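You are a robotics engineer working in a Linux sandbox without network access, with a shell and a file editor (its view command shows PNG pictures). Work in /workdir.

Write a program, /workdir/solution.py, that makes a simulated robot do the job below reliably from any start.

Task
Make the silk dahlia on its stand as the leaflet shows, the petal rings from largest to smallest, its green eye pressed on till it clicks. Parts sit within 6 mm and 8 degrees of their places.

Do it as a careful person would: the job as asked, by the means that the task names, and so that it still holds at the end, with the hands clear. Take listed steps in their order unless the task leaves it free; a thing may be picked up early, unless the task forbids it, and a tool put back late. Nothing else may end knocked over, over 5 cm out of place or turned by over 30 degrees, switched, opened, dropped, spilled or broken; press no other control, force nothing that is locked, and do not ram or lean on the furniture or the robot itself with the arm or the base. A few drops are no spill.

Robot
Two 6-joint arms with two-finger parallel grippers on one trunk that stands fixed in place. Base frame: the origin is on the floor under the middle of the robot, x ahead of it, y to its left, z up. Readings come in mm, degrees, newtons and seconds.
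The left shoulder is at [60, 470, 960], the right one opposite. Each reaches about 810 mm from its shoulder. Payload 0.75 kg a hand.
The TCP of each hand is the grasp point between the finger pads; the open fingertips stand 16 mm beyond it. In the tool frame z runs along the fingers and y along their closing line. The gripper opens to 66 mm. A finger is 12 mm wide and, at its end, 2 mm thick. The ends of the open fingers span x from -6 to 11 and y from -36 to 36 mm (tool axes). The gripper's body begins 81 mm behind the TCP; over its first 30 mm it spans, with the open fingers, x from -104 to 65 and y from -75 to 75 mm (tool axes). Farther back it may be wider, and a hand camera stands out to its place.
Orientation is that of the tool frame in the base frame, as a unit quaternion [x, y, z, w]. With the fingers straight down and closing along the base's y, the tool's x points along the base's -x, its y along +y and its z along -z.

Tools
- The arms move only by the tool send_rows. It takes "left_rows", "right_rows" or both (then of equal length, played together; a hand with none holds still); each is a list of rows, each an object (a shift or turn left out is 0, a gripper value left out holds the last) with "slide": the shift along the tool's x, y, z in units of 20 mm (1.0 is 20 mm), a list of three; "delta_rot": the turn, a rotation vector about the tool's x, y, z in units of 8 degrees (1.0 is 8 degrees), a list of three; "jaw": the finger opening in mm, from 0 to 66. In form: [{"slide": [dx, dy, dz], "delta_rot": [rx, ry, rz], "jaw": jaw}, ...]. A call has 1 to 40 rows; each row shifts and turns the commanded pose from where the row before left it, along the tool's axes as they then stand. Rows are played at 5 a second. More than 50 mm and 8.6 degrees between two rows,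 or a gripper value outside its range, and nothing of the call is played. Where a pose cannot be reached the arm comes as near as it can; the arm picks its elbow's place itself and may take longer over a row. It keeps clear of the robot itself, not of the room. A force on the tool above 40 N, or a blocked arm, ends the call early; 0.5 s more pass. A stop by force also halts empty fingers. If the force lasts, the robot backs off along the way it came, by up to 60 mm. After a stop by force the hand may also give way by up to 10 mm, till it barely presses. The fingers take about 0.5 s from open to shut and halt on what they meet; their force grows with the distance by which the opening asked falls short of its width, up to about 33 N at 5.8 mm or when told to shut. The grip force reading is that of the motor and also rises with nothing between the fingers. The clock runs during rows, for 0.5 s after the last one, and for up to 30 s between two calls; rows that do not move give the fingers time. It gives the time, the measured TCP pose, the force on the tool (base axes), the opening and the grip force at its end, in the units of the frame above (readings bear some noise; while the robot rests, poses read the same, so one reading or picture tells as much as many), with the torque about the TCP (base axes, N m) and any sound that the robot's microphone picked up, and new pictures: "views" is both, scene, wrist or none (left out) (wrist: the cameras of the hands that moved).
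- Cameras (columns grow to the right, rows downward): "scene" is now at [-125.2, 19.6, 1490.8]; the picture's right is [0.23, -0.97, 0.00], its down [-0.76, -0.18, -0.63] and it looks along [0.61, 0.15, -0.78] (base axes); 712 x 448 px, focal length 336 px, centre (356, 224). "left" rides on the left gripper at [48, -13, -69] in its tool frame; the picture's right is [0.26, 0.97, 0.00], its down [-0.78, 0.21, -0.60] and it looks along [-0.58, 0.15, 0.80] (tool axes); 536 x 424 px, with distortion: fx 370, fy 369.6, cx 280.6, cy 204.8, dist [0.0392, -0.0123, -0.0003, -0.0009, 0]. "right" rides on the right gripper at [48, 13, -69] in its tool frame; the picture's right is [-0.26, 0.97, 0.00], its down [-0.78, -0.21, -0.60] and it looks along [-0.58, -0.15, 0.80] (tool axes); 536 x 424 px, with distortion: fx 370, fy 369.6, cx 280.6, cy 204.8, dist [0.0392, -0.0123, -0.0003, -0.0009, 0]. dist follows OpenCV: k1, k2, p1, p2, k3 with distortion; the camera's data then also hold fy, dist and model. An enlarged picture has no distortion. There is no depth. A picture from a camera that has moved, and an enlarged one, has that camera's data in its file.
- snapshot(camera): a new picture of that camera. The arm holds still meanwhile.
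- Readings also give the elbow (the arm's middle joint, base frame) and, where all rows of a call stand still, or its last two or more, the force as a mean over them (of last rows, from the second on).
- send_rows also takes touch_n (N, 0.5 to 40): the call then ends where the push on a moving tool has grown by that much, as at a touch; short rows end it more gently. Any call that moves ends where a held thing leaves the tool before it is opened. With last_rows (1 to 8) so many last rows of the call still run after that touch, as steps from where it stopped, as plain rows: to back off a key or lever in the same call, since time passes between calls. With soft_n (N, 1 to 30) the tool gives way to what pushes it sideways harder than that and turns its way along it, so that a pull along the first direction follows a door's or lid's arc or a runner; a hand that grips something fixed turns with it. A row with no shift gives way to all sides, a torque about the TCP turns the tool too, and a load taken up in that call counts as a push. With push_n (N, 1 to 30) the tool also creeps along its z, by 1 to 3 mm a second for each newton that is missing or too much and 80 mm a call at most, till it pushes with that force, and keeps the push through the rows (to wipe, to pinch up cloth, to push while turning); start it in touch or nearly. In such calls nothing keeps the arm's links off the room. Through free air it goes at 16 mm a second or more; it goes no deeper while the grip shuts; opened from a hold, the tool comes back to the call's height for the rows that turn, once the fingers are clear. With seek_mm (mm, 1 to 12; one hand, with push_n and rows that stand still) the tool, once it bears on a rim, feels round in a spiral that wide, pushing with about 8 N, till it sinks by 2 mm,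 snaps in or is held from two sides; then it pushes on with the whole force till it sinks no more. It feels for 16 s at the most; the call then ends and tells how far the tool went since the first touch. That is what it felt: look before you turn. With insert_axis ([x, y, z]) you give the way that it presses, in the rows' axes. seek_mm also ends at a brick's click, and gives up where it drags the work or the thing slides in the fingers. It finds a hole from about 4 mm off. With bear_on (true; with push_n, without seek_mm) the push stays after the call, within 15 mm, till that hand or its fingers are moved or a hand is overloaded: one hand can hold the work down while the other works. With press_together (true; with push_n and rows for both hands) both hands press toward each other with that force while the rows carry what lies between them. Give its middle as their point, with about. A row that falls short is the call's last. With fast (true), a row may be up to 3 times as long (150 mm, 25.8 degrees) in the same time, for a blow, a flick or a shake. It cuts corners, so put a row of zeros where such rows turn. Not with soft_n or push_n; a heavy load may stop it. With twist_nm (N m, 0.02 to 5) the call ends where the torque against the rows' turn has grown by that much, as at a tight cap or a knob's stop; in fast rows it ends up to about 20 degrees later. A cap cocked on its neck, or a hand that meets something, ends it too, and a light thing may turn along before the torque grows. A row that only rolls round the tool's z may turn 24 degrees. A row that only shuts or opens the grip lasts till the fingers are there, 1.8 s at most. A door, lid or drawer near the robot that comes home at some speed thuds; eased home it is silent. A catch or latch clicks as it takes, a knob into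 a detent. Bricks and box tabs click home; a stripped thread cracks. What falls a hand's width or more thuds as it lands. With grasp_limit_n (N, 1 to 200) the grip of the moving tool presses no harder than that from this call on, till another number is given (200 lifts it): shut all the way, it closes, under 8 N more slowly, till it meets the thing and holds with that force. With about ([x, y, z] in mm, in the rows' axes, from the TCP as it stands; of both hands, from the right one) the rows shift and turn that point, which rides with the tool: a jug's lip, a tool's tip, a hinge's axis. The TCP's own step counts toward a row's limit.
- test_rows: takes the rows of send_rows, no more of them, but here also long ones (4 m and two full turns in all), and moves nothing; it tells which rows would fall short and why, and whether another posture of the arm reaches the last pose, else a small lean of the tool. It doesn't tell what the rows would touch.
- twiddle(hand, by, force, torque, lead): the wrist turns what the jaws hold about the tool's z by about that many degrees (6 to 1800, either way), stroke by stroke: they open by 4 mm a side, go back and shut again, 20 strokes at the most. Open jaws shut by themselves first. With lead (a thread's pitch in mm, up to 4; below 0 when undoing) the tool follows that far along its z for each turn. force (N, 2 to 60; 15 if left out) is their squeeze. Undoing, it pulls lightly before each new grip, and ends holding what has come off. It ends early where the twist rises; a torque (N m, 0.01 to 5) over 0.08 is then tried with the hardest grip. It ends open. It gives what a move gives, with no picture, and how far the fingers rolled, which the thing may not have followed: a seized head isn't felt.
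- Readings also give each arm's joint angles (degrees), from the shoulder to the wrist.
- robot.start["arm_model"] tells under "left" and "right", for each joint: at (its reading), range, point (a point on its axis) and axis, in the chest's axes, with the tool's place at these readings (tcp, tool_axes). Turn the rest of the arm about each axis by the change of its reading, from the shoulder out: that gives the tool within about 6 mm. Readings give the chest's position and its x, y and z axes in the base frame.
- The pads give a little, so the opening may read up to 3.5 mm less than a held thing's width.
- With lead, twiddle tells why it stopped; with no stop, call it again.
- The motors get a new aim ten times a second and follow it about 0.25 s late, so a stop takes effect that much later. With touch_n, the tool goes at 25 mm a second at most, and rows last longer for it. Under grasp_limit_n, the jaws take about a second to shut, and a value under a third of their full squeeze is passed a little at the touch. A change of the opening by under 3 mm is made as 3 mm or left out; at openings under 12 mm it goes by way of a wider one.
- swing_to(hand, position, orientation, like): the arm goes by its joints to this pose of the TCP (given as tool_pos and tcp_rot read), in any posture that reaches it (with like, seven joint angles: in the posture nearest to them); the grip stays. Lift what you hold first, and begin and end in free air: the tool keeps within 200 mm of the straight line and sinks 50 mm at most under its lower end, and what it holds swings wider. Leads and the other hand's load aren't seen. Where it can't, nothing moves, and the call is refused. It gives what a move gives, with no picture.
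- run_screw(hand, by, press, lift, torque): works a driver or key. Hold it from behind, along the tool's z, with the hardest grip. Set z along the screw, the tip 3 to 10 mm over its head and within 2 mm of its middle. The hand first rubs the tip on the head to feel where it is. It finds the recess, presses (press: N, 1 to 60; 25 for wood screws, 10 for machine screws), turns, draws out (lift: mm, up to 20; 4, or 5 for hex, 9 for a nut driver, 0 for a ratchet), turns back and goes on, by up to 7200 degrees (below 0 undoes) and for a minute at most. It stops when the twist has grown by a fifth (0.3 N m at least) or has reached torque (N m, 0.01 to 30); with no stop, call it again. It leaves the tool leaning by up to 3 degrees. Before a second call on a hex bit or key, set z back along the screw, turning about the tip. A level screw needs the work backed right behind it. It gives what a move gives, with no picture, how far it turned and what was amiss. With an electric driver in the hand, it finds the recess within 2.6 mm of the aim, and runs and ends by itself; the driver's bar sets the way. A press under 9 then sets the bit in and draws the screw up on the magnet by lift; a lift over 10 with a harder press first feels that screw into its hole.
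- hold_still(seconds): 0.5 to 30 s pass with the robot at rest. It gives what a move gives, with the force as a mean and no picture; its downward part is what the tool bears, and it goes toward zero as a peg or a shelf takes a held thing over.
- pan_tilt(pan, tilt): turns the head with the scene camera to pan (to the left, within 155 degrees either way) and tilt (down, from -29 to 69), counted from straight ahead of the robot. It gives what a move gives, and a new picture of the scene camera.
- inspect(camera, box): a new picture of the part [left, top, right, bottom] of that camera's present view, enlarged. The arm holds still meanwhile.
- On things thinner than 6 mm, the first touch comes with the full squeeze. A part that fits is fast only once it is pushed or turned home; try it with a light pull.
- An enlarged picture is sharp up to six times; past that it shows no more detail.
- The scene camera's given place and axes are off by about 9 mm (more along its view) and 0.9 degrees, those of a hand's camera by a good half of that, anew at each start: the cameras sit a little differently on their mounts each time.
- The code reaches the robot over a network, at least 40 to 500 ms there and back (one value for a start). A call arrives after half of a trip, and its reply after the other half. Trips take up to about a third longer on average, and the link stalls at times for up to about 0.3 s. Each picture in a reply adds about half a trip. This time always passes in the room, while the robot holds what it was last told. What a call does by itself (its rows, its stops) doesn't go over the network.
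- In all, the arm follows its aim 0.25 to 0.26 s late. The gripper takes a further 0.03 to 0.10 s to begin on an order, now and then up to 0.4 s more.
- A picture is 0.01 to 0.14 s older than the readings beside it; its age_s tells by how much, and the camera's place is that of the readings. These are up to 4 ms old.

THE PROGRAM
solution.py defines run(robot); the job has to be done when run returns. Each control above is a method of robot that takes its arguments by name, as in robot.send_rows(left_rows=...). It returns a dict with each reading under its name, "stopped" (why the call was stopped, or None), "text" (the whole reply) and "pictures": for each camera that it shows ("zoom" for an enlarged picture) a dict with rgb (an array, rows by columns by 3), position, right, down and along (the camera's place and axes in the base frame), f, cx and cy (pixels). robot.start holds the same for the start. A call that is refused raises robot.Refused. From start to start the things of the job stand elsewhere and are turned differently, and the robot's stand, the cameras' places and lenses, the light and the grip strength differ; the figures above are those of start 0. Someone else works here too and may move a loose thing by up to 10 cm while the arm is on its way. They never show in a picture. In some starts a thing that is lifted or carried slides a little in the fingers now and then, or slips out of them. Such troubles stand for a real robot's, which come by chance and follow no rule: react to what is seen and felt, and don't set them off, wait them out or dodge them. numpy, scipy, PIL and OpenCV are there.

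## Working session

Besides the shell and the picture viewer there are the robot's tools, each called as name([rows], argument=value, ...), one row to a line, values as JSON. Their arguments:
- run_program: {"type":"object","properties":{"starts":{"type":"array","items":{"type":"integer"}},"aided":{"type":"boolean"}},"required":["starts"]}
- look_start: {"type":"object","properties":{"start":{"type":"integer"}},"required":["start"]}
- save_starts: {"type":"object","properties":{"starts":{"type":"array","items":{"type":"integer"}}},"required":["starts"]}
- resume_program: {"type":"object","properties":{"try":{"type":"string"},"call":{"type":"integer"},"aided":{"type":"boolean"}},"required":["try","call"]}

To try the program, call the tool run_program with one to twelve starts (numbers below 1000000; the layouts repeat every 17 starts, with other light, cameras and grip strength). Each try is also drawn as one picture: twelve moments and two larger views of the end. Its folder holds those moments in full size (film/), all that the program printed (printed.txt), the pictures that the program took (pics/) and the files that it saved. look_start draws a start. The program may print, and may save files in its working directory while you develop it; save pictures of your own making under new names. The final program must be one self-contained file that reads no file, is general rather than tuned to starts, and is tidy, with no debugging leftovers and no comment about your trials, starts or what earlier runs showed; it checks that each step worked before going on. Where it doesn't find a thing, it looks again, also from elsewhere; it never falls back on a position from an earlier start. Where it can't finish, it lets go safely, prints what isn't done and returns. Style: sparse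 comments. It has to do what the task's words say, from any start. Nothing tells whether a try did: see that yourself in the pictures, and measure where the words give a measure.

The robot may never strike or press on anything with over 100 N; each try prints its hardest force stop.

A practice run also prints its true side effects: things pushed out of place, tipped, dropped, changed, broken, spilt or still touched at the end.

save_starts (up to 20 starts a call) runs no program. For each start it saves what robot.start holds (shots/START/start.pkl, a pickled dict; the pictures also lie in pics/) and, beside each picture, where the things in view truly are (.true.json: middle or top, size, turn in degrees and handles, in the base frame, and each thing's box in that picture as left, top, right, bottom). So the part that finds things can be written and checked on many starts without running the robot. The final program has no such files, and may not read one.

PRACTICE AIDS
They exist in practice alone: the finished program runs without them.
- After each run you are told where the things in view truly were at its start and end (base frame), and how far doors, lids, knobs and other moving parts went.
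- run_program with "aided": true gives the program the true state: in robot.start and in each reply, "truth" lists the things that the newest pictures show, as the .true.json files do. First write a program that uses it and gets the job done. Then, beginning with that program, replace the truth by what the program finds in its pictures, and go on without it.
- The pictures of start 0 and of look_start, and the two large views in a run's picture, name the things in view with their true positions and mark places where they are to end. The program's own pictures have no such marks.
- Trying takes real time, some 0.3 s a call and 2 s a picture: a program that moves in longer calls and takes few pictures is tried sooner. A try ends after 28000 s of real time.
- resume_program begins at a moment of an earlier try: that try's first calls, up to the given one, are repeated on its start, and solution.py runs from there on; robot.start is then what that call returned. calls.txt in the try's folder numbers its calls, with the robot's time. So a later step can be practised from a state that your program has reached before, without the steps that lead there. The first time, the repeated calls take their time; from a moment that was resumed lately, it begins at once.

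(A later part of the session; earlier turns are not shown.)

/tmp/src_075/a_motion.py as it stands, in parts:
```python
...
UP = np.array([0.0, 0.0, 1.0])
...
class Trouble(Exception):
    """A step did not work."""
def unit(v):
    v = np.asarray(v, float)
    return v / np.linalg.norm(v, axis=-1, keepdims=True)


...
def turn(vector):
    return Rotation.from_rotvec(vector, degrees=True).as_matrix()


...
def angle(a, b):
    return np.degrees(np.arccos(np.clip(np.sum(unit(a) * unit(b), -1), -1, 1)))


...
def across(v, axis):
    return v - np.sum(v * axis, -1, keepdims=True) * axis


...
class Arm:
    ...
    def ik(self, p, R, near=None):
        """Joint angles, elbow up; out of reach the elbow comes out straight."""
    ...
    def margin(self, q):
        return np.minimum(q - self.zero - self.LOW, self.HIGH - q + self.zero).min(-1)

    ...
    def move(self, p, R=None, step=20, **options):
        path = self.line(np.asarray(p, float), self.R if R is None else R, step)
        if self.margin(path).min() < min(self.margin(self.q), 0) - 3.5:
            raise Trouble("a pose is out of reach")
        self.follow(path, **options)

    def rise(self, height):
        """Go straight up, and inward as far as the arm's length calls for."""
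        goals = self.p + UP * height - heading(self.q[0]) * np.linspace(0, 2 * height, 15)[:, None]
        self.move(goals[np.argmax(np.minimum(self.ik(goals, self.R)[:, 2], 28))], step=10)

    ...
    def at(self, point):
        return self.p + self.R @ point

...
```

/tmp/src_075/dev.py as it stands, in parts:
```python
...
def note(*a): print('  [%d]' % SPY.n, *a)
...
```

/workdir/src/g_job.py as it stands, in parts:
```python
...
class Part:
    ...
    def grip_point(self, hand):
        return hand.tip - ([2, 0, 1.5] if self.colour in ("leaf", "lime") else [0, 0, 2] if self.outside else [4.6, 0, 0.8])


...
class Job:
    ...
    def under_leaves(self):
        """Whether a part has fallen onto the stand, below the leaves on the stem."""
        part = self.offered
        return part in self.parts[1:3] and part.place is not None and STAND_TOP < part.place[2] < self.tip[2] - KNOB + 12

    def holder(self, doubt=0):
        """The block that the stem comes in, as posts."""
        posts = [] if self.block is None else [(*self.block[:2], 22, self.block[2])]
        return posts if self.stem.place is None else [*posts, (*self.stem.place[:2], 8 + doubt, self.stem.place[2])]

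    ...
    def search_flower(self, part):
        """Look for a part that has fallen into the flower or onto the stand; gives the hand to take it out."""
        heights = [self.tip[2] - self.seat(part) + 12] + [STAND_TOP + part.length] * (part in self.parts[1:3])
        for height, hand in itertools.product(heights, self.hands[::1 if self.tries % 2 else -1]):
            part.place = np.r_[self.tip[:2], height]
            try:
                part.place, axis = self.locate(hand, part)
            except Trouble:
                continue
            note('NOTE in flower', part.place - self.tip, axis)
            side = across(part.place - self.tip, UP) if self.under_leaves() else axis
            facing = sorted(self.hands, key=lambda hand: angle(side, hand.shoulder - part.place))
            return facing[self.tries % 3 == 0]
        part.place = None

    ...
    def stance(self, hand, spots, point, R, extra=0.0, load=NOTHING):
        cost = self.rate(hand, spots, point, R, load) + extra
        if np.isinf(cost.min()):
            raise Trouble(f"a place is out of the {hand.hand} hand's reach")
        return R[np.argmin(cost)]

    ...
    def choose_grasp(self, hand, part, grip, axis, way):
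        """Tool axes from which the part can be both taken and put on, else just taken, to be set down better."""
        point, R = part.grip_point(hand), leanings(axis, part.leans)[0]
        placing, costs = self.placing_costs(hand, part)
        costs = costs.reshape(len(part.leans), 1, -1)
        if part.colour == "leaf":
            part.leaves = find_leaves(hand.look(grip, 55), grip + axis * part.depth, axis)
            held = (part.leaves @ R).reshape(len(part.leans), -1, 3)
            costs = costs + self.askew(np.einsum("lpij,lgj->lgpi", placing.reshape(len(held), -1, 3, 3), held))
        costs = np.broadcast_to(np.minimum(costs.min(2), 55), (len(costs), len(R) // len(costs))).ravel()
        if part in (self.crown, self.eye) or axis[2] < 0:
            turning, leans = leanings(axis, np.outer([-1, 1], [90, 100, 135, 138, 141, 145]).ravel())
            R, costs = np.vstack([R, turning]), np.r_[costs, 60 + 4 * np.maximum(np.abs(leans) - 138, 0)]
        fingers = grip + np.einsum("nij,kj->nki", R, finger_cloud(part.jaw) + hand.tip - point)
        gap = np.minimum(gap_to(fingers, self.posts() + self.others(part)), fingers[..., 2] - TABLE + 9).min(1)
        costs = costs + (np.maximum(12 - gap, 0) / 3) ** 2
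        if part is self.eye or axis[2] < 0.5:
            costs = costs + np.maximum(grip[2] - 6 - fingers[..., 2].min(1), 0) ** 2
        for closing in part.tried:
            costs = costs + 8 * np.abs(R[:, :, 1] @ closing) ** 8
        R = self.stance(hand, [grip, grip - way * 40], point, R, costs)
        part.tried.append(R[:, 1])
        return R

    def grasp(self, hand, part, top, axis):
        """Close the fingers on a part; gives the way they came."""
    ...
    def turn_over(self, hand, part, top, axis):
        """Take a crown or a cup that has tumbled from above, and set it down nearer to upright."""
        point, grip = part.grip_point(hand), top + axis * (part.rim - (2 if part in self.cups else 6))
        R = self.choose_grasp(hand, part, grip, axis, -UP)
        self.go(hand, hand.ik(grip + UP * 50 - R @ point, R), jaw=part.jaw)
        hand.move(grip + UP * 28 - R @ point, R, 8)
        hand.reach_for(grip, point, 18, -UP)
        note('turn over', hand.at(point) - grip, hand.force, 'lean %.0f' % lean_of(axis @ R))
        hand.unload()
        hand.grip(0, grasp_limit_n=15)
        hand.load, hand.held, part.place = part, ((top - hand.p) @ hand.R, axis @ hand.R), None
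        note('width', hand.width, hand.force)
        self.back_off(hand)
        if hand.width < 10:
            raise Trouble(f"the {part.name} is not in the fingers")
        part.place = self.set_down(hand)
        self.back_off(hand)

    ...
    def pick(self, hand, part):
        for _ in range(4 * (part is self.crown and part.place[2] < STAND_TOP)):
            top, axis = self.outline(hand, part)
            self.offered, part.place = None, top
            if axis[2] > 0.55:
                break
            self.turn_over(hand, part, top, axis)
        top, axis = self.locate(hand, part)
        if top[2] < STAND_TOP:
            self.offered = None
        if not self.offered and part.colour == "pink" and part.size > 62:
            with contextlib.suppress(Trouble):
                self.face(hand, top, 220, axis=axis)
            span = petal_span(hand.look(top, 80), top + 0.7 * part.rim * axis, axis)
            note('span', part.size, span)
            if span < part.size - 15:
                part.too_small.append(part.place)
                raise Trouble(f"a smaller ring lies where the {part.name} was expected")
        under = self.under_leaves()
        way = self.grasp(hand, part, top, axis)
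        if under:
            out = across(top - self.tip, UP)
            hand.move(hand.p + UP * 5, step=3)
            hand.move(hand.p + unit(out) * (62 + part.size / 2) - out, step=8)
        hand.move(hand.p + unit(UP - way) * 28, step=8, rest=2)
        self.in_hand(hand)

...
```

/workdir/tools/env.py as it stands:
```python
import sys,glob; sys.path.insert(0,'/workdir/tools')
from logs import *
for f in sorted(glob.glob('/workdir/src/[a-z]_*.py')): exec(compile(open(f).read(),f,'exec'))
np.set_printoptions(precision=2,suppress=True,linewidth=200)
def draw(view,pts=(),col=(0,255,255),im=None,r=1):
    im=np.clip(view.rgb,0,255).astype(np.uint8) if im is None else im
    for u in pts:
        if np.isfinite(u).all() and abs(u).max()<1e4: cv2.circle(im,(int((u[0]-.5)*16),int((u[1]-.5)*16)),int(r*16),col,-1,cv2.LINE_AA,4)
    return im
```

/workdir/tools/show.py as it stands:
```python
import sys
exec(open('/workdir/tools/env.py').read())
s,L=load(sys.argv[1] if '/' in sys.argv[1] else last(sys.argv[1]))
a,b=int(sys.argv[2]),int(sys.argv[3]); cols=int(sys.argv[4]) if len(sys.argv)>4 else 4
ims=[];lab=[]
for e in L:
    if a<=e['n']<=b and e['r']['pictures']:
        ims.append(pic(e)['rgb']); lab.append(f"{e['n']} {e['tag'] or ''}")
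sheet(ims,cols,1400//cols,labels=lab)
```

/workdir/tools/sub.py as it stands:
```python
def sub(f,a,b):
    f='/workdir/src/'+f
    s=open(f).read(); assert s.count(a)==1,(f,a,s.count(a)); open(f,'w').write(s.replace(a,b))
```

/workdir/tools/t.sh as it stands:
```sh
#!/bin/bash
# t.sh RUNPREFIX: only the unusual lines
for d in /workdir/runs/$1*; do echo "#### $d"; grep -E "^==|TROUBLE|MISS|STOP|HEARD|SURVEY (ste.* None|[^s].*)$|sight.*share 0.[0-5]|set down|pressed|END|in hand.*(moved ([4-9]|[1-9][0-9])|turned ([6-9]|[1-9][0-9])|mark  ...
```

run_program(starts=[200,195,196,197,198,201], aided=true)

```text
start 200: the program ran to its end; ended at 1946 s after 877 calls; force stops 0; side effects: none; picture: runs/076_start200/film.png
truly, at the start (base frame, mm): flower stand middle [378.0, 20.0, 760.0], turned -20.0 degrees; dahlia stem middle [502.0, -308.0, 837.0], turned -90.0 degrees; dahlia leaf collar middle [463.0, -190.0, 757.0], turned -90.0 degrees; dahlia leaf collar middle [579.0, -160.0, 751.0], turned 91.0 degrees; dahlia calyx middle [255.0, -353.0, 749.0], turned -8.0 degrees; petal ring middle [530.0, 422.0, 754.0], turned 68.0 degrees; petal ring middle [381.0, 241.0, 758.0], turned -79.0 degrees; petal ring middle [364.0, 373.0, 760.0], turned 115.0 degrees; petal ring middle [516.0, 252.0, 761.0], turned -79.0 degrees; petal ring middle [295.0, -112.0, 762.0], turned 135.0 degrees; petal ring middle [296.0, -227.0, 760.0], turned 45.0 degrees; stamen crown middle [536.0, -264.0, 755.0], turned 96.0 degrees; flower eye middle [310.0, -297.0, 755.0], turned 57.0 degrees; dahlia parts board middle [419.0, 311.0, 747.0], turned -79.0 degrees; dahlia trimmings board middle [415.0, -230.0, 757.0], turned -90.0 degrees; dahlia leaflet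 middle [739.0, 70.0, 873.0], turned -85.0 degrees
truly, at the end (base frame, mm): flower stand middle [378.0, 20.0, 760.0], turned -20.0 degrees; dahlia stem middle [379.0, 18.0, 835.0], turned -75.0 degrees; dahlia leaf collar middle [380.0, 18.0, 829.0], turned 35.0 degrees; dahlia leaf collar middle [379.0, 18.0, 811.0], turned -145.0 degrees; dahlia calyx middle [379.0, 18.0, 844.0], turned -106.0 degrees; petal ring middle [530.0, 422.0, 754.0], turned 68.0 degrees; petal ring middle [381.0, 241.0, 758.0], turned -79.0 degrees; petal ring middle [364.0, 373.0, 760.0], turned 115.0 degrees; petal ring middle [516.0, 252.0, 761.0], turned -79.0 degrees; petal ring middle [295.0, -112.0, 762.0], turned 136.0 degrees; petal ring middle [296.0, -227.0, 760.0], turned 45.0 degrees; stamen crown middle [536.0, -263.0, 755.0], turned 96.0 degrees; flower eye middle [310.0, -297.0, 755.0], turned 57.0 degrees; dahlia parts board middle [419.0, 311.0, 747.0], turned -79.0 degrees

start 195: the program ran to its end; ended at 1063 s after 656 calls; force stops 0; side effects: none; picture: runs/076_start195/film.png
truly, at the start (base frame, mm): flower stand middle [469.0, -54.0, 760.0], turned -163.0 degrees; dahlia stem middle [552.0, -358.0, 837.0], turned -90.0 degrees; dahlia leaf collar middle [513.0, -240.0, 757.0], turned -90.0 degrees; dahlia leaf collar middle [613.0, -176.0, 757.0], turned 92.0 degrees; dahlia calyx middle [441.0, -162.0, 754.0], turned 95.0 degrees; petal ring middle [591.0, 420.0, 754.0], turned -49.0 degrees; petal ring middle [424.0, 172.0, 756.0], turned 95.0 degrees; petal ring middle [330.0, 310.0, 760.0], turned 22.0 degrees; petal ring middle [594.0, 183.0, 761.0], turned 129.0 degrees; petal ring middle [355.0, -181.0, 762.0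], turned 101.0 degrees; petal ring middle [459.0, -412.0, 754.0], turned 140.0 degrees; stamen crown middle [621.0, -350.0, 752.0], turned 120.0 degrees; flower eye middle [369.0, -290.0, 755.0], turned 102.0 degrees; dahlia trimmings board middle [465.0, -280.0, 757.0], turned -90.0 degrees; dahlia parts board middle [474.0, 300.0, 747.0], turned -89.0 degrees
truly, at the end (base frame, mm): flower stand middle [469.0, -54.0, 760.0], turned -163.0 degrees; dahlia stem middle [468.0, -54.0, 835.0], turned 119.0 degrees; dahlia leaf collar middle [469.0, -54.0, 811.0], turned 78.0 degrees; dahlia leaf collar middle [468.0, -54.0, 829.0], turned -98.0 degrees; dahlia calyx middle [467.0, -54.0, 844.0], turned -87.0 degrees; petal ring middle [591.0, 420.0, 754.0], turned -49.0 degrees; petal ring middle [424.0, 172.0, 756.0], turned 95.0 degrees; petal ring middle [330.0, 310.0, 760.0], turned 22.0 degrees; petal ring middle [594.0, 183.0, 761.0], turned 129.0 degrees; petal ring middle [355.0, -181.0, 762.0], turned 101.0 degrees; petal ring middle [459.0, -412.0, 754.0], turned 140.0 degrees; stamen crown middle [621.0, -350.0, 752.0], turned 120.0 degrees; flower eye middle [369.0, -290.0, 755.0], turned 102.0 degrees; dahlia parts board middle [474.0, 300.0, 747.0], turned -89.0 degrees

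start 196: the program ran to its end; ended at 3764 s after 1843 calls; force stops 0; side effects: none; picture: runs/076_start196/film.png
truly, at the start (base frame, mm): flower stand middle [457.0, -10.0, 760.0], turned 129.0 degrees; dahlia stem middle [558.0, -321.0, 837.0], turned -91.0 degrees; dahlia leaf collar middle [521.0, -202.0, 757.0], turned -91.0 degrees; dahlia leaf collar middle [588.0, -203.0, 757.0], turned -91.0 degrees; dahlia calyx middle [453.0, -161.0, 754.0], turned -91.0 degrees; petal ring middle [547.0, 394.0, 754.0], turned -87.0 degrees; petal ring middle [397.0, 243.0, 758.0], turned -65.0 degrees; petal ring middle [367.0, 434.0, 760.0], turned -52.0 degrees; petal ring middle [580.0, 260.0, 761.0], turned 171.0 degrees; petal ring middle [336.0, -147.0, 762.0], turned 101.0 degrees; petal ring middle [608.0, -351.0, 760.0], turned -51.0 degrees; stamen crown middle [394.0, -346.0, 755.0], turned -153.0 degrees; flower eye middle [361.0, -231.0, 755.0], turned 22.0 degrees; dahlia trimmings board middle [472.0, -241.0, 757.0], turned -91.0 degrees; dahlia parts board middle [468.0, 334.0, 747.0], turned -87.0 degrees
truly, at the end (base frame, mm): flower stand middle [457.0, -10.0, 760.0], turned 129.0 degrees; dahlia stem middle [458.0, -11.0, 835.0], turned -92.0 degrees; dahlia leaf collar middle [457.0, -11.0, 811.0], turned -91.0 degrees; dahlia leaf collar middle [505.0, -6.0, 786.0], turned -91.0 degrees; dahlia calyx middle [452.0, -161.0, 754.0], turned -91.0 degrees; petal ring middle [547.0, 394.0, 754.0], turned -87.0 degrees; petal ring middle [397.0, 243.0, 758.0], turned -65.0 degrees; petal ring middle [367.0, 434.0, 760.0], turned -52.0 degrees; petal ring middle [580.0, 260.0, 761.0], turned 171.0 degrees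; petal ring middle [334.0, -147.0, 762.0], turned 101.0 degrees; petal ring middle [607.0, -351.0, 760.0], turned -51.0 degrees; stamen crown middle [393.0, -346.0, 755.0], turned -153.0 degrees; flower eye middle [360.0, -232.0, 755.0], turned 22.0 degrees; dahlia parts board middle [468.0, 334.0, 747.0], turned -87.0 degrees
Stopped, as the second leaf collar is not where it was seen. Not in place: second leaf collar, calyx, 124 mm ring, 110 mm ring, 96 mm ring, 82 mm ring, 62 mm ring, 48 mm ring, stamen crown, eye.

start 197: the program ran to its end; ended at 1093 s after 522 calls; force stops 0; side effects: none; picture: runs/076_start197/film.png
truly, at the start (base frame, mm): flower stand middle [467.0, 85.0, 760.0], turned 151.0 degrees; dahlia stem middle [555.0, -283.0, 837.0], turned -96.0 degrees; dahlia leaf collar middle [529.0, -161.0, 757.0], turned -96.0 degrees; dahlia leaf collar middle [595.0, -168.0, 757.0], turned -96.0 degrees; dahlia calyx middle [323.0, -116.0, 750.0], turned 93.0 degrees; petal ring middle [558.0, 495.0, 754.0], turned -89.0 degrees; petal ring middle [348.0, 314.0, 758.0], turned 106.0 degrees; petal ring middle [340.0, 507.0, 760.0], turned -24.0 degrees; petal ring middle [481.0, 334.0, 761.0], turned 122.0 degrees; petal ring middle [333.0, -201.0, 762.0], turned 72.0 degrees; petal ring middle [393.0, -319.0, 754.0], turned -158.0 degrees; stamen crown middle [459.0, -306.0, 755.0], turned 175.0 degrees; flower eye middle [589.0, -255.0, 755.0], turned 40.0 degrees; dahlia trimmings board middle [477.0, -196.0, 757.0], turned -96.0 degrees; dahlia parts board middle [434.0, 401.0, 747.0], turned -87.0 degrees
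truly, at the end (base frame, mm): flower stand middle [467.0, 85.0, 760.0], turned 151.0 degrees; dahlia stem middle [467.0, 86.0, 835.0], turned 15.0 degrees; dahlia leaf collar middle [467.0, 85.0, 811.0], turned -56.0 degrees; dahlia leaf collar middle [467.0, 86.0, 829.0], turned -56.0 degrees; dahlia calyx middle [467.0, 85.0, 844.0], turned 17.0 degrees; petal ring middle [558.0, 495.0, 754.0], turned -89.0 degrees; petal ring middle [348.0, 314.0, 758.0], turned 106.0 degrees; petal ring middle [340.0, 507.0, 760.0], turned -24.0 degrees; petal ring middle [527.0, 385.0, 761.0], turned 123.0 degrees; petal ring middle [332.0, -202.0, 762.0], turned 72.0 degrees; petal ring middle [393.0, -320.0, 754.0], turned -162.0 degrees; stamen crown middle [458.0, -307.0, 755.0], turned 175.0 degrees; flower eye middle [588.0, -257.0, 755.0], turned 40.0 degrees; dahlia parts board middle [434.0, 401.0, 747.0], turned -87.0 degrees

start 198: the program ran to its end; ended at 990 s after 536 calls; force stops 0; side effects: none; picture: runs/076_start198/film.png
truly, at the start (base frame, mm): flower stand middle [474.0, 111.0, 760.0], turned 25.0 degrees; dahlia stem middle [555.0, -268.0, 837.0], turned -87.0 degrees; dahlia leaf collar middle [510.0, -153.0, 757.0], turned -87.0 degrees; dahlia leaf collar middle [592.0, -116.0, 757.0], turned -81.0 degrees; dahlia calyx middle [449.0, -154.0, 754.0], turned -98.0 degrees; petal ring middle [602.0, 438.0, 754.0], turned 14.0 degrees; petal ring middle [392.0, 307.0, 758.0], turned 163.0 degrees; petal ring middle [443.0, 448.0, 760.0], turned 51.0 degrees; petal ring middle [538.0, 287.0, 761.0], turned 74.0 degrees; petal ring middle [316.0, -93.0, 762.0], turned 150.0 degrees; petal ring middle [364.0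, -217.0, 760.0], turned 142.0 degrees; stamen crown middle [507.0, -266.0, 755.0], turned -44.0 degrees; flower eye middle [592.0, -307.0, 755.0], turned -112.0 degrees; dahlia trimmings board middle [464.0, -195.0, 757.0], turned -87.0 degrees; dahlia parts board middle [464.0, 335.0, 747.0], turned -96.0 degrees
truly, at the end (base frame, mm): flower stand middle [474.0, 111.0, 760.0], turned 25.0 degrees; dahlia stem middle [473.0, 112.0, 835.0], turned 45.0 degrees; dahlia leaf collar middle [473.0, 112.0, 829.0], turned 177.0 degrees; dahlia leaf collar middle [473.0, 111.0, 811.0], turned -9.0 degrees; dahlia calyx middle [472.0, 112.0, 844.0], turned 87.0 degrees; petal ring middle [602.0, 438.0, 754.0], turned 14.0 degrees; petal ring middle [392.0, 307.0, 758.0], turned 163.0 degrees; petal ring middle [443.0, 448.0, 760.0], turned 51.0 degrees; petal ring middle [538.0, 287.0, 761.0], turned 74.0 degrees; petal ring middle [316.0, -95.0, 762.0], turned 151.0 degrees; petal ring middle [364.0, -217.0, 760.0], turned 142.0 degrees; stamen crown middle [507.0, -266.0, 755.0], turned -44.0 degrees; dahlia parts board middle [464.0, 335.0, 747.0], turned -96.0 degrees

start 201: the program ran to its end; ended at 886 s after 502 calls; force stops 0; side effects: none; picture: runs/076_start201/film.png
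truly, at the start (base frame, mm): flower stand middle [392.0, 73.0, 760.0], turned 16.0 degrees; dahlia stem middle [552.0, -258.0, 837.0], turned -90.0 degrees; dahlia leaf collar middle [327.0, -309.0, 749.0], turned -4.0 degrees; dahlia leaf collar middle [593.0, -151.0, 757.0], turned 114.0 degrees; dahlia calyx middle [497.0, -93.0, 754.0], turned -120.0 degrees; petal ring middle [599.0, 510.0, 754.0], turned -91.0 degrees; petal ring middle [384.0, 259.0, 754.0], turned -108.0 degrees; petal ring middle [335.0, 464.0, 760.0], turned -133.0 degrees; petal ring middle [581.0, 309.0, 761.0], turned 169.0 degrees; petal ring middle [303.0, -124.0, 756.0], turned 54.0 degrees; petal ring middle [360.0, -225.0, 760.0], turned -90.0 degrees; stamen crown middle [459.0, -305.0, 752.0], turned -174.0 degrees; flower eye middle [600.0, -277.0, 755.0], turned 94.0 degrees; dahlia trimmings board middle [465.0, -180.0, 757.0], turned -90.0 degrees; dahlia parts board middle [474.0, 396.0, 747.0], turned -86.0 degrees; dahlia leaflet middle [773.0, 88.0, 873.0], turned -89.0 degrees
truly, at the end (base frame, mm): flower stand middle [392.0, 73.0, 760.0], turned 16.0 degrees; dahlia stem middle [393.0, 73.0, 835.0], turned -19.0 degrees; dahlia leaf collar middle [393.0, 73.0, 829.0], turned -23.0 degrees; dahlia leaf collar middle [393.0, 73.0, 811.0], turned 159.0 degrees; dahlia calyx middle [394.0, 72.0, 844.0], turned 106.0 degrees; petal ring middle [599.0, 510.0, 754.0], turned -91.0 degrees; petal ring middle [383.0, 258.0, 754.0], turned -100.0 degrees; petal ring middle [335.0, 464.0, 760.0], turned -133.0 degrees; petal ring middle [581.0, 309.0, 761.0], turned 169.0 degrees; petal ring middle [303.0, -124.0, 756.0], turned 54.0 degrees; petal ring middle [360.0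, -225.0, 760.0], turned -90.0 degrees; stamen crown middle [459.0, -305.0, 752.0], turned -174.0 degrees; flower eye middle [600.0, -277.0, 755.0], turned 94.0 degrees; dahlia parts board middle [474.0, 396.0, 747.0], turned -86.0 degrees
```

```bash
cd /workdir && tools/t.sh 076 110 | grep -v -E "SURVEY|sight stem|in hand|MISS|HEARD|NOTE search" | uniq -f1 | cut -c1-110
```

```text
#### /workdir/runs/076_start195
== set_stem []
== put_on ['second leaf collar']
  [319] NOTE DROP second leaf collar [ 28.65 -25.6   25.66]
  [321] TROUBLE test drop
== put_on ['calyx']
  [447] NOTE DROP calyx [-34.82   5.61  22.12]
  [449] TROUBLE test drop
  [548] NOTE in flower [ -35.61    6.95 -128.62] [0. 0. 1.]
  [569] TROUBLE the calyx has to be taken anew
  [571] set down calyx [525.5 550.5 747.9] tilt 15
== put_on ['eye']
END calls 656 cpu 85
#### /workdir/runs/076_start196
== put_on ['second leaf collar']
  [272] NOTE DROP second leaf collar [22.24 -2.93 25.78]
  [274] TROUBLE test drop
  [335] TROUBLE the second leaf collar is not where it was seen
  [467] NOTE in flower [  37.07    7.8  -136.19] [-1.    0.02  0.01]
  [488] TROUBLE the second leaf collar is not where it was seen
  [795] NOTE in flower [  37.      7.41 -136.19] [-1.    0.02  0.01]
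  [816] TROUBLE the second leaf collar is not where it was seen
  [932] NOTE in flower [  36.47    7.62 -135.49] [-1.    0.02  0.01]
  [953] TROUBLE the second leaf collar is not where it was seen
  [1093] NOTE in flower [  37.03    7.5  -136.31] [-1.    0.02  0.01]
  [1115] TROUBLE the second leaf collar is not where it was seen
  [1230] NOTE in flower [  36.85    7.79 -135.95] [-1.    0.02  0.01]
  [1251] TROUBLE the second leaf collar is not where it was seen
  [1387] NOTE in flower [  37.05    7.69 -135.76] [-1.    0.02  0.01]
  [1408] TROUBLE the second leaf collar is not where it was seen
  [1519] NOTE in flower [  37.15    7.9  -136.03] [-1.    0.02  0.01]
  [1541] TROUBLE the second leaf collar is not where it was seen
  [1681] NOTE in flower [  37.09    7.93 -136.15] [-1.    0.02  0.01]
  [1702] TROUBLE the second leaf collar is not where it was seen
  [1814] NOTE in flower [  37.03    7.69 -136.32] [-1.    0.02  0.01]
  [1835] TROUBLE the second leaf collar is not where it was seen
END calls 1843 cpu 358
#### /workdir/runs/076_start197
== calibrate ['left']
  [28] TROUBLE the 82 mm ring did not serve to calibrate the left arm
== align []
  [135]    sight stand's hole [461.01  89.29 772.01] share 0.57
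== put_on ['second leaf collar']
  [304] NOTE DROP second leaf collar [-30.27  -8.26  18.39]
  [306] TROUBLE test drop
== put_on ['calyx']
  [432] TROUBLE a pose is out of reach
  [437] set down calyx [ 525.5  -449.5   747.82] tilt 15
== put_on ['eye']
END calls 522 cpu 73
#### /workdir/runs/076_start198
== put_on ['second leaf collar']
  [285] TROUBLE a pose is out of reach
  [290] set down second leaf collar [ 525.5  -449.5   750.81] tilt 15
== put_on ['calyx']
  [398] NOTE DROP calyx [-12.9  -19.57  18.28]
  [400] TROUBLE test drop
  [456] TROUBLE the calyx is not in the fingers
== put_on ['eye']
END calls 536 cpu 67
#### /workdir/runs/076_start200
== put_on ['second leaf collar']
  [272] NOTE DROP second leaf collar [28.76  9.74 23.76]
  [274] TROUBLE test drop
  [334] TROUBLE the second leaf collar is not where it was seen
  [423] NOTE in flower [  20.65   10.17 -124.82] [0. 0. 1.]
  [443] TROUBLE a pose is out of reach
  [445] set down second leaf collar [675.5  550.5  749.01] tilt 0
  [544] TROUBLE the second leaf collar is not seen in its place
== put_on ['calyx']
  [668] NOTE DROP calyx [-18.28  33.09  22.45]
  [670] TROUBLE test drop
  [767] NOTE in flower [ -18.93   33.49 -128.85] [0. 0. 1.]
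  [788] TROUBLE the calyx has to be taken anew
  [790] set down calyx [500.5  600.5  747.81] tilt 15
== put_on ['eye']
END calls 877 cpu 134
#### /workdir/runs/076_start201
== survey []
== align []
== put_on ['second leaf collar']
  [271] NOTE DROP second leaf collar [15.05 21.49 25.4 ]
  [273] TROUBLE test drop
== put_on ['calyx']
  [405] NOTE DROP calyx [12.8  23.6  27.93]
  [407] TROUBLE test drop
== put_on ['eye']
END calls 502 cpu 61
```

```bash
cd /workdir && awk -F'[][]' '$2>=420 && $2<=640' runs/076_start200/notes.txt | grep -v SURVEY | cut -c1-150 | head -50; python3 tools/show.py runs/076_start196 455 490 8
```

```text
  [420]    view [20.75 10.51  1.9 ] tilt 0 23 mark 0.92
  [423]    view [20.65 10.17  1.43] tilt 1 68 mark 0.79
  [423] NOTE in flower [  20.65   10.17 -124.82] [0. 0. 1.]
  [427]    view [-1.08  0.38  1.08] tilt 1 19 mark 0.85
  [430]    view [-0.42  0.76  0.53] tilt 0 58 mark 0.78
  [440] at [ 0.13  0.53 -0.21] up 0.2 [-2.   1.9  0.8] tilt 0 lean 38
  [442] in hand [ 6.03 -0.03  8.6 ] moved 0.4 turned 0.7 lean 37.9 side 0.0 seen 37.8 0.2 mark 0.72 12.2
  [442]    covered 8.8 reached 11.9
  [443] TROUBLE a pose is out of reach
  [445] set down second leaf collar [675.5  550.5  749.01] tilt 0
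  [446] HEARD thud
  [470] leaves -149.0
  [477]    view [-0.57  0.71 -7.52] tilt 0 20 mark 0.96
  [480]    view [-1.35  0.19 -7.9 ] tilt 1 67 mark 0.99
  [492] at [-1.02  0.11  1.16] up -1.5 [-4.9 -1.4  1.3] tilt 0 lean 35
  [494] in hand [ 6.57 -0.05  8.03] moved 0.7 turned 0.0 lean 35.5 side 0.0 seen 35.5 0.0 mark 0.83 12.0
  [494]    covered 9.4 reached 12.7
  [496] in hand [ 6.56 -0.05  8.05] moved 0.0 turned 0.0 lean 35.5 side 0.0 seen 35.2 -0.1 mark 0.82 12.0
  [496] askew 2.2443595571330683
  [500] in hand [ 6.56 -0.05  8.06] moved 0.0 turned 0.0 lean 35.5 side 0.0 seen 35.5 -0.2 mark 0.93 12.0
  [506] in hand [ 6.57 -0.06  8.05] moved 0.0 turned 0.0 lean 35.5 side 0.0 seen 35.4 -0.2 mark 0.88 12.0
  [519] down [ -0.2   -0.62 -44.14] [ 0.3 -0.1  2.5] share 0.92
  [523] top second leaf collar dz -17.3 miss 0.2 share 0.80
  [529] top second leaf collar dz -19.4 miss 0.2 share 0.57
  [535] top second leaf collar dz -17.9 miss 0.2 share 0.57
  [541] top second leaf collar dz -19.9 miss 0.3 share 0.67
  [544] TROUBLE the second leaf collar is not seen in its place
  [561] top second leaf collar dz -17.4 miss 0.1 share 0.57
  [567] top second leaf collar dz -19.0 miss 0.0 share 0.74
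  [573] top second leaf collar dz -17.3 miss 0.1 share 0.59
  [579] top second leaf collar dz -19.6 miss 0.1 share 0.73
  [584] leaves -150.0
  [591]    view [ 7.13  1.27 -6.93] tilt 1 22 mark 1.00
  [594]    view [ 6.48  1.55 -7.13] tilt 0 67 mark 0.99
  [605] at [ 0.15  0.74 -0.35] up 0.4 [ 0.6 -0.6  1.5] tilt 0 lean 38
  [607] in hand [ 6.13  0.28 10.63] moved 1.3 turned 0.0 lean 38.4 side 0.0 seen 38.6 -0.3 mark 0.72 12.2
  [607]    covered 7.3 reached 10.8
  [609] in hand [ 6.09  0.28 10.7 ] moved 0.1 turned 0.0 lean 38.4 side 0.0 seen 38.0 0.2 mark 0.71 12.2
  [609] askew 1.2679168768114566
  [611] in hand [ 6.23  0.3  10.6 ] moved 0.2 turned 0.0 lean 38.4 side 0.0 seen 38.2 0.3 mark 0.74 12.2
  [617] in hand [ 6.21  0.3  10.64] moved 0.0 turned 0.0 lean 38.4 side 0.0 seen 38.1 0.3 mark 0.77 12.2
  [630] down [  1.36  -0.34 -44.95] [0.2 0.7 2.2] share 0.87
  [634] top second leaf collar dz -1.9 miss 0.2 share 0.57
  [640]    view [ 8.99 -2.65 -3.57] tilt 15 26 mark 0.95
```

View /tmp/m.png

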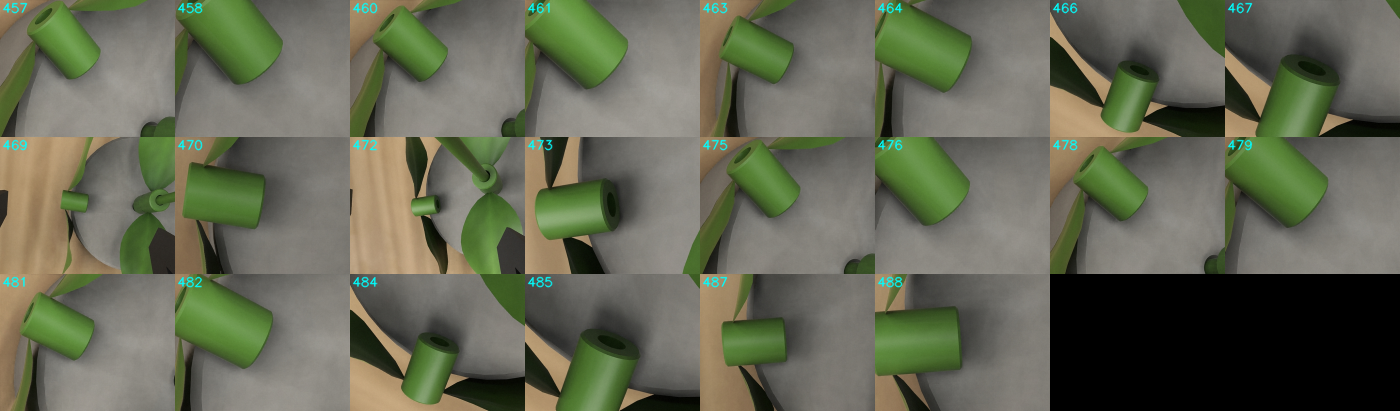

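```bash
cd /workdir && python3 - <<'E'
import sys; sys.path.insert(0,'tools')
from sub import sub
sub('g_job.py','''            facing = sorted(self.hands, key=lambda hand: angle(side, hand.shoulder - part.place))
            return facing[self.tries % 3 == 0]
''','''            hand = sorted(self.hands, key=lambda hand: angle(side, hand.shoulder - part.place))[self.tries % 3 == 0]
            if self.under_leaves() and axis[2] < 0.4:
                self.turn_over(hand, part, part.place, axis)
                raise Trouble(f"the {part.name} lay on its side")
            return hand
''')
sub('g_job.py','''        under = self.under_leaves()
        way = self.grasp(hand, part, top, axis)
        if under:
            out = across(top - self.tip, UP)
            hand.move(hand.p + UP * 5, step=3)
            hand.move(hand.p + unit(out) * (62 + part.size / 2) - out, step=8)
''','''        out = self.way_out(part)
        way = self.grasp(hand, part, top, axis)
        hand.steps(out)
''')
sub('g_job.py','''    def holder(self, doubt=0):''','''    def way_out(self, part):
        """The shifts that bring a part out from under the leaves, if it lies there."""
        if not self.under_leaves():
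            return []
        aside = across(part.place - self.tip, UP)
        return [UP * 5, unit(aside) * (62 + part.size / 2) - aside]

    def holder(self, doubt=0):''')
sub('g_job.py','''        R = self.stance(hand, [grip, grip - way * 40], point, R, costs)''','''        R = self.stance(hand, [grip, grip - way * 40, grip + sum(self.way_out(part))], point, R, costs)''')
sub('g_job.py','''        if part in (self.crown, self.eye) or axis[2] < 0:''','''        if part in (self.crown, self.eye) or axis[2] < 0.4:''')
sub('g_job.py','''        """Take a crown or a cup that has tumbled from above, and set it down nearer to upright."""
        point, grip = part.grip_point(hand), top + axis * (part.rim - (2 if part in self.cups else 6))
        R = self.choose_grasp(hand, part, grip, axis, -UP)
''','''        """Take a part that has tumbled from above, and set it down nearer to upright."""
        point, grip = part.grip_point(hand), top + axis * (part.rim - (2 if part in self.cups else 6))
        R, out = self.choose_grasp(hand, part, grip, axis, -UP), self.way_out(part)
''')
sub('g_job.py','''        note('width', hand.width, hand.force)
''','''        note('width', hand.width, hand.force)
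        hand.steps(out)
''')
sub('a_motion.py','''    def rise(self, height):''','''    def steps(self, shifts):
        for shift in shifts:
            self.move(self.p + shift, step=8)

    def rise(self, height):''')
E
cat > tools/ontop.py <<'E'


import random as _random
_bring = Job.bring_over
_doomed = ["second leaf collar", "calyx"] * 2
def bring_over(self, hand, part):
    end = _bring(self, hand, part)
    if part.name in _doomed and self.tries < 4:
        hand.move(hand.p + UP * 25)
        for k in range(20):
            side = np.cross(UP, self.leaves) * _random.choice([-1, 1])
            goal = hand.p + turn(UP * _random.uniform(-40, 40)) @ side * _random.uniform(20, 38)
            if hand.margin(hand.ik(goal, hand.R)) > 0: break
        hand.move(goal)
        _doomed.remove(part.name)
        note('NOTE DROP', part.name, hand.at(end) - self.tip)
        hand.grip(min(hand.width + 9, 66)); hand.grip(0)
        raise Trouble("test drop")
    return end
Job.bring_over = bring_over
_put = Job.put_on
def put_on(self, part):
    if part in self.parts[:3]:
        _put(self, part)
Job.put_on = put_on
E
./build.sh tools/ontop.py
```

```text
(no output)
```

run_program(starts=[200,196,202,199,198], aided=true)

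```text
start 200: the program ran to its end; ended at 2990 s after 1275 calls; force stops 0; side effects: none; picture: runs/077_start200/film.png
truly, at the start (base frame, mm): flower stand middle [378.0, 20.0, 760.0], turned -20.0 degrees; dahlia stem middle [502.0, -308.0, 837.0], turned -90.0 degrees; dahlia leaf collar middle [463.0, -190.0, 757.0], turned -90.0 degrees; dahlia leaf collar middle [579.0, -160.0, 751.0], turned 91.0 degrees; dahlia calyx middle [255.0, -353.0, 749.0], turned -8.0 degrees; petal ring middle [530.0, 422.0, 754.0], turned 68.0 degrees; petal ring middle [381.0, 241.0, 758.0], turned -79.0 degrees; petal ring middle [364.0, 373.0, 760.0], turned 115.0 degrees; petal ring middle [516.0, 252.0, 761.0], turned -79.0 degrees; petal ring middle [295.0, -112.0, 762.0], turned 135.0 degrees; petal ring middle [296.0, -227.0, 760.0], turned 45.0 degrees; stamen crown middle [536.0, -264.0, 755.0], turned 96.0 degrees; flower eye middle [310.0, -297.0, 755.0], turned 57.0 degrees; dahlia parts board middle [419.0, 311.0, 747.0], turned -79.0 degrees; dahlia trimmings board middle [415.0, -230.0, 757.0], turned -90.0 degrees; dahlia leaflet middle [739.0, 70.0, 873.0], turned -85.0 degrees
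truly, at the end (base frame, mm): flower stand middle [378.0, 20.0, 760.0], turned -20.0 degrees; dahlia stem middle [379.0, 19.0, 835.0], turned -79.0 degrees; dahlia leaf collar middle [379.0, 19.0, 811.0], turned 83.0 degrees; dahlia leaf collar middle [351.0, 5.0, 789.0], turned 86.0 degrees; dahlia calyx middle [254.0, -354.0, 749.0], turned -7.0 degrees; petal ring middle [530.0, 422.0, 754.0], turned 68.0 degrees; petal ring middle [381.0, 241.0, 758.0], turned -79.0 degrees; petal ring middle [364.0, 373.0, 760.0], turned 115.0 degrees; petal ring middle [516.0, 252.0, 761.0], turned -79.0 degrees; petal ring middle [294.0, -113.0, 762.0], turned 135.0 degrees; petal ring middle [295.0, -228.0, 760.0], turned 45.0 degrees; stamen crown middle [535.0, -264.0, 755.0], turned 96.0 degrees; flower eye middle [309.0, -298.0, 755.0], turned 57.0 degrees; dahlia parts board middle [419.0, 311.0, 747.0], turned -79.0 degrees
Stopped, as a place is out of the right hand's reach. Not in place: second leaf collar, calyx, 124 mm ring, 110 mm ring, 96 mm ring, 82 mm ring, 62 mm ring, 48 mm ring, stamen crown, eye.

start 196: the program ran to its end; ended at 1968 s after 1066 calls; force stops 0; side effects: none; picture: runs/077_start196/film.png
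truly, at the start (base frame, mm): flower stand middle [457.0, -10.0, 760.0], turned 129.0 degrees; dahlia stem middle [558.0, -321.0, 837.0], turned -91.0 degrees; dahlia leaf collar middle [521.0, -202.0, 757.0], turned -91.0 degrees; dahlia leaf collar middle [588.0, -203.0, 757.0], turned -91.0 degrees; dahlia calyx middle [453.0, -161.0, 754.0], turned -91.0 degrees; petal ring middle [547.0, 394.0, 754.0], turned -87.0 degrees; petal ring middle [397.0, 243.0, 758.0], turned -65.0 degrees; petal ring middle [367.0, 434.0, 760.0], turned -52.0 degrees; petal ring middle [580.0, 260.0, 761.0], turned 171.0 degrees; petal ring middle [336.0, -147.0, 762.0], turned 101.0 degrees; petal ring middle [608.0, -351.0, 760.0], turned -51.0 degrees; stamen crown middle [394.0, -346.0, 755.0], turned -153.0 degrees; flower eye middle [361.0, -231.0, 755.0], turned 22.0 degrees; dahlia trimmings board middle [472.0, -241.0, 757.0], turned -91.0 degrees; dahlia parts board middle [468.0, 334.0, 747.0], turned -87.0 degrees
truly, at the end (base frame, mm): flower stand middle [457.0, -10.0, 760.0], turned 129.0 degrees; dahlia stem middle [456.0, -10.0, 835.0], turned 104.0 degrees; dahlia leaf collar middle [456.0, -10.0, 811.0], turned -86.0 degrees; dahlia leaf collar middle [456.0, -10.0, 829.0], turned 102.0 degrees; dahlia calyx middle [665.0, 16.0, 747.0], turned 105.0 degrees; petal ring middle [547.0, 394.0, 754.0], turned -87.0 degrees; petal ring middle [397.0, 243.0, 758.0], turned -65.0 degrees; petal ring middle [367.0, 434.0, 760.0], turned -52.0 degrees; petal ring middle [580.0, 260.0, 761.0], turned 171.0 degrees; petal ring middle [335.0, -147.0, 762.0], turned 101.0 degrees; petal ring middle [608.0, -351.0, 760.0], turned -51.0 degrees; stamen crown middle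 [394.0, -346.0, 755.0], turned -153.0 degrees; flower eye middle [361.0, -231.0, 755.0], turned 22.0 degrees; dahlia parts board middle [468.0, 334.0, 747.0], turned -87.0 degrees
Stopped, as a place is out of the left hand's reach. Not in place: calyx, 124 mm ring, 110 mm ring, 96 mm ring, 82 mm ring, 62 mm ring, 48 mm ring, stamen crown, eye.

start 202: the program ran to its end; ended at 2882 s after 1375 calls; force stops 0; side effects: none; picture: runs/077_start202/film.png
truly, at the start (base frame, mm): flower stand middle [380.0, 71.0, 760.0], turned 163.0 degrees; dahlia stem middle [562.0, -280.0, 837.0], turned -89.0 degrees; dahlia leaf collar middle [522.0, -162.0, 757.0], turned -89.0 degrees; dahlia leaf collar middle [589.0, -162.0, 757.0], turned -89.0 degrees; dahlia calyx middle [438.0, -98.0, 754.0], turned 44.0 degrees; petal ring middle [510.0, 406.0, 754.0], turned -5.0 degrees; petal ring middle [347.0, 308.0, 758.0], turned -96.0 degrees; petal ring middle [307.0, 464.0, 760.0], turned 43.0 degrees; petal ring middle [517.0, 267.0, 758.0], turned -109.0 degrees; petal ring middle [355.0, -89.0, 762.0], turned 89.0 degrees; petal ring middle [384.0, -311.0, 760.0], turned 25.0 degrees; stamen crown middle [487.0, -279.0, 755.0], turned 152.0 degrees; flower eye middle [388.0, -243.0, 755.0], turned -38.0 degrees; dahlia trimmings board middle [474.0, -203.0, 757.0], turned -89.0 degrees
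truly, at the end (base frame, mm): flower stand middle [380.0, 71.0, 760.0], turned 163.0 degrees; dahlia stem middle [379.0, 71.0, 835.0], turned 92.0 degrees; dahlia leaf collar middle [379.0, 71.0, 811.0], turned -9.0 degrees; dahlia leaf collar middle [386.0, 52.0, 791.0], turned -7.0 degrees; dahlia calyx middle [438.0, -98.0, 754.0], turned 44.0 degrees; petal ring middle [510.0, 406.0, 754.0], turned -5.0 degrees; petal ring middle [347.0, 308.0, 758.0], turned -96.0 degrees; petal ring middle [307.0, 464.0, 760.0], turned 43.0 degrees; petal ring middle [517.0, 267.0, 758.0], turned -109.0 degrees; petal ring middle [355.0, -89.0, 762.0], turned 89.0 degrees; petal ring middle [384.0, -310.0, 760.0], turned 25.0 degrees; stamen crown middle [487.0, -278.0, 755.0], turned 152.0 degrees; flower eye middle [388.0, -243.0, 755.0], turned -38.0 degrees; dahlia parts board middle [443.0, 397.0, 747.0], turned -90.0 degrees
Stopped, as a place is out of the right hand's reach. Not in place: second leaf collar, calyx, 124 mm ring, 110 mm ring, 96 mm ring, 82 mm ring, 62 mm ring, 48 mm ring, stamen crown, eye.

start 199: the program ran to its end; ended at 2137 s after 1256 calls; force stops 0; side effects: none; picture: runs/077_start199/film.png
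truly, at the start (base frame, mm): flower stand middle [487.0, 68.0, 760.0], turned -36.0 degrees; dahlia stem middle [552.0, -358.0, 837.0], turned -90.0 degrees; dahlia leaf collar middle [488.0, -148.0, 751.0], turned 107.0 degrees; dahlia leaf collar middle [578.0, -180.0, 757.0], turned 85.0 degrees; dahlia calyx middle [711.0, -326.0, 746.0], turned 99.0 degrees; petal ring middle [584.0, 381.0, 754.0], turned -26.0 degrees; petal ring middle [334.0, 172.0, 758.0], turned -12.0 degrees; petal ring middle [384.0, 416.0, 759.0], turned -46.0 degrees; petal ring middle [550.0, 214.0, 761.0], turned -90.0 degrees; petal ring middle [393.0, -197.0, 762.0], turned 75.0 degrees; petal ring middle [387.0, -375.0, 760.0], turned -161.0 degrees; stamen crown middle [558.0, -399.0, 755.0], turned 32.0 degrees; flower eye middle [502.0, -339.0, 755.0], turned -42.0 degrees; dahlia trimmings board middle [465.0, -280.0, 757.0], turned -90.0 degrees; dahlia parts board middle [465.0, 290.0, 747.0], turned -90.0 degrees
truly, at the end (base frame, mm): flower stand middle [487.0, 68.0, 760.0], turned -36.0 degrees; dahlia stem middle [489.0, 68.0, 835.0], turned 61.0 degrees; dahlia leaf collar middle [489.0, 68.0, 829.0], turned -35.0 degrees; dahlia leaf collar middle [488.0, 69.0, 811.0], turned 156.0 degrees; dahlia calyx middle [489.0, 68.0, 844.0], turned 86.0 degrees; petal ring middle [584.0, 381.0, 754.0], turned -26.0 degrees; petal ring middle [334.0, 172.0, 758.0], turned -12.0 degrees; petal ring middle [384.0, 416.0, 759.0], turned -46.0 degrees; petal ring middle [550.0, 214.0, 761.0], turned -90.0 degrees; petal ring middle [393.0, -197.0, 762.0], turned 75.0 degrees; petal ring middle [387.0, -375.0, 760.0], turned -161.0 degrees; stamen crown middle [558.0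, -399.0, 755.0], turned 32.0 degrees; flower eye middle [502.0, -339.0, 755.0], turned -42.0 degrees; dahlia parts board middle [465.0, 290.0, 747.0], turned -90.0 degrees; dahlia trimmings board middle [465.0, -280.0, 757.0], turned -90.0 degrees

start 198: the program ran to its end; ended at 3778 s after 1787 calls; force stops 0; side effects: none; picture: runs/077_start198/film.png
truly, at the start (base frame, mm): flower stand middle [474.0, 111.0, 760.0], turned 25.0 degrees; dahlia stem middle [555.0, -268.0, 837.0], turned -87.0 degrees; dahlia leaf collar middle [510.0, -153.0, 757.0], turned -87.0 degrees; dahlia leaf collar middle [592.0, -116.0, 757.0], turned -81.0 degrees; dahlia calyx middle [449.0, -154.0, 754.0], turned -98.0 degrees; petal ring middle [602.0, 438.0, 754.0], turned 14.0 degrees; petal ring middle [392.0, 307.0, 758.0], turned 163.0 degrees; petal ring middle [443.0, 448.0, 760.0], turned 51.0 degrees; petal ring middle [538.0, 287.0, 761.0], turned 74.0 degrees; petal ring middle [316.0, -93.0, 762.0], turned 150.0 degrees; petal ring middle [364.0, -217.0, 760.0], turned 142.0 degrees; stamen crown middle [507.0, -266.0, 755.0], turned -44.0 degrees; flower eye middle [592.0, -307.0, 755.0], turned -112.0 degrees; dahlia trimmings board middle [464.0, -195.0, 757.0], turned -87.0 degrees; dahlia parts board middle [464.0, 335.0, 747.0], turned -96.0 degrees
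truly, at the end (base frame, mm): flower stand middle [474.0, 111.0, 760.0], turned 25.0 degrees; dahlia stem middle [476.0, 111.0, 835.0], turned 40.0 degrees; dahlia leaf collar middle [474.0, 64.0, 786.0], turned -18.0 degrees; dahlia leaf collar middle [476.0, 111.0, 811.0], turned 6.0 degrees; dahlia calyx middle [449.0, -154.0, 754.0], turned -98.0 degrees; petal ring middle [602.0, 438.0, 754.0], turned 14.0 degrees; petal ring middle [392.0, 307.0, 758.0], turned 163.0 degrees; petal ring middle [443.0, 448.0, 760.0], turned 51.0 degrees; petal ring middle [538.0, 287.0, 761.0], turned 74.0 degrees; petal ring middle [316.0, -93.0, 762.0], turned 150.0 degrees; petal ring middle [364.0, -217.0, 760.0], turned 142.0 degrees; stamen crown middle [507.0, -266.0, 755.0], turned -44.0 degrees; dahlia parts board middle [464.0, 335.0, 747.0], turned -96.0 degrees
Stopped, as the second leaf collar is not where it was seen. Not in place: second leaf collar, calyx, 124 mm ring, 110 mm ring, 96 mm ring, 82 mm ring, 62 mm ring, 48 mm ring, stamen crown, eye.
```

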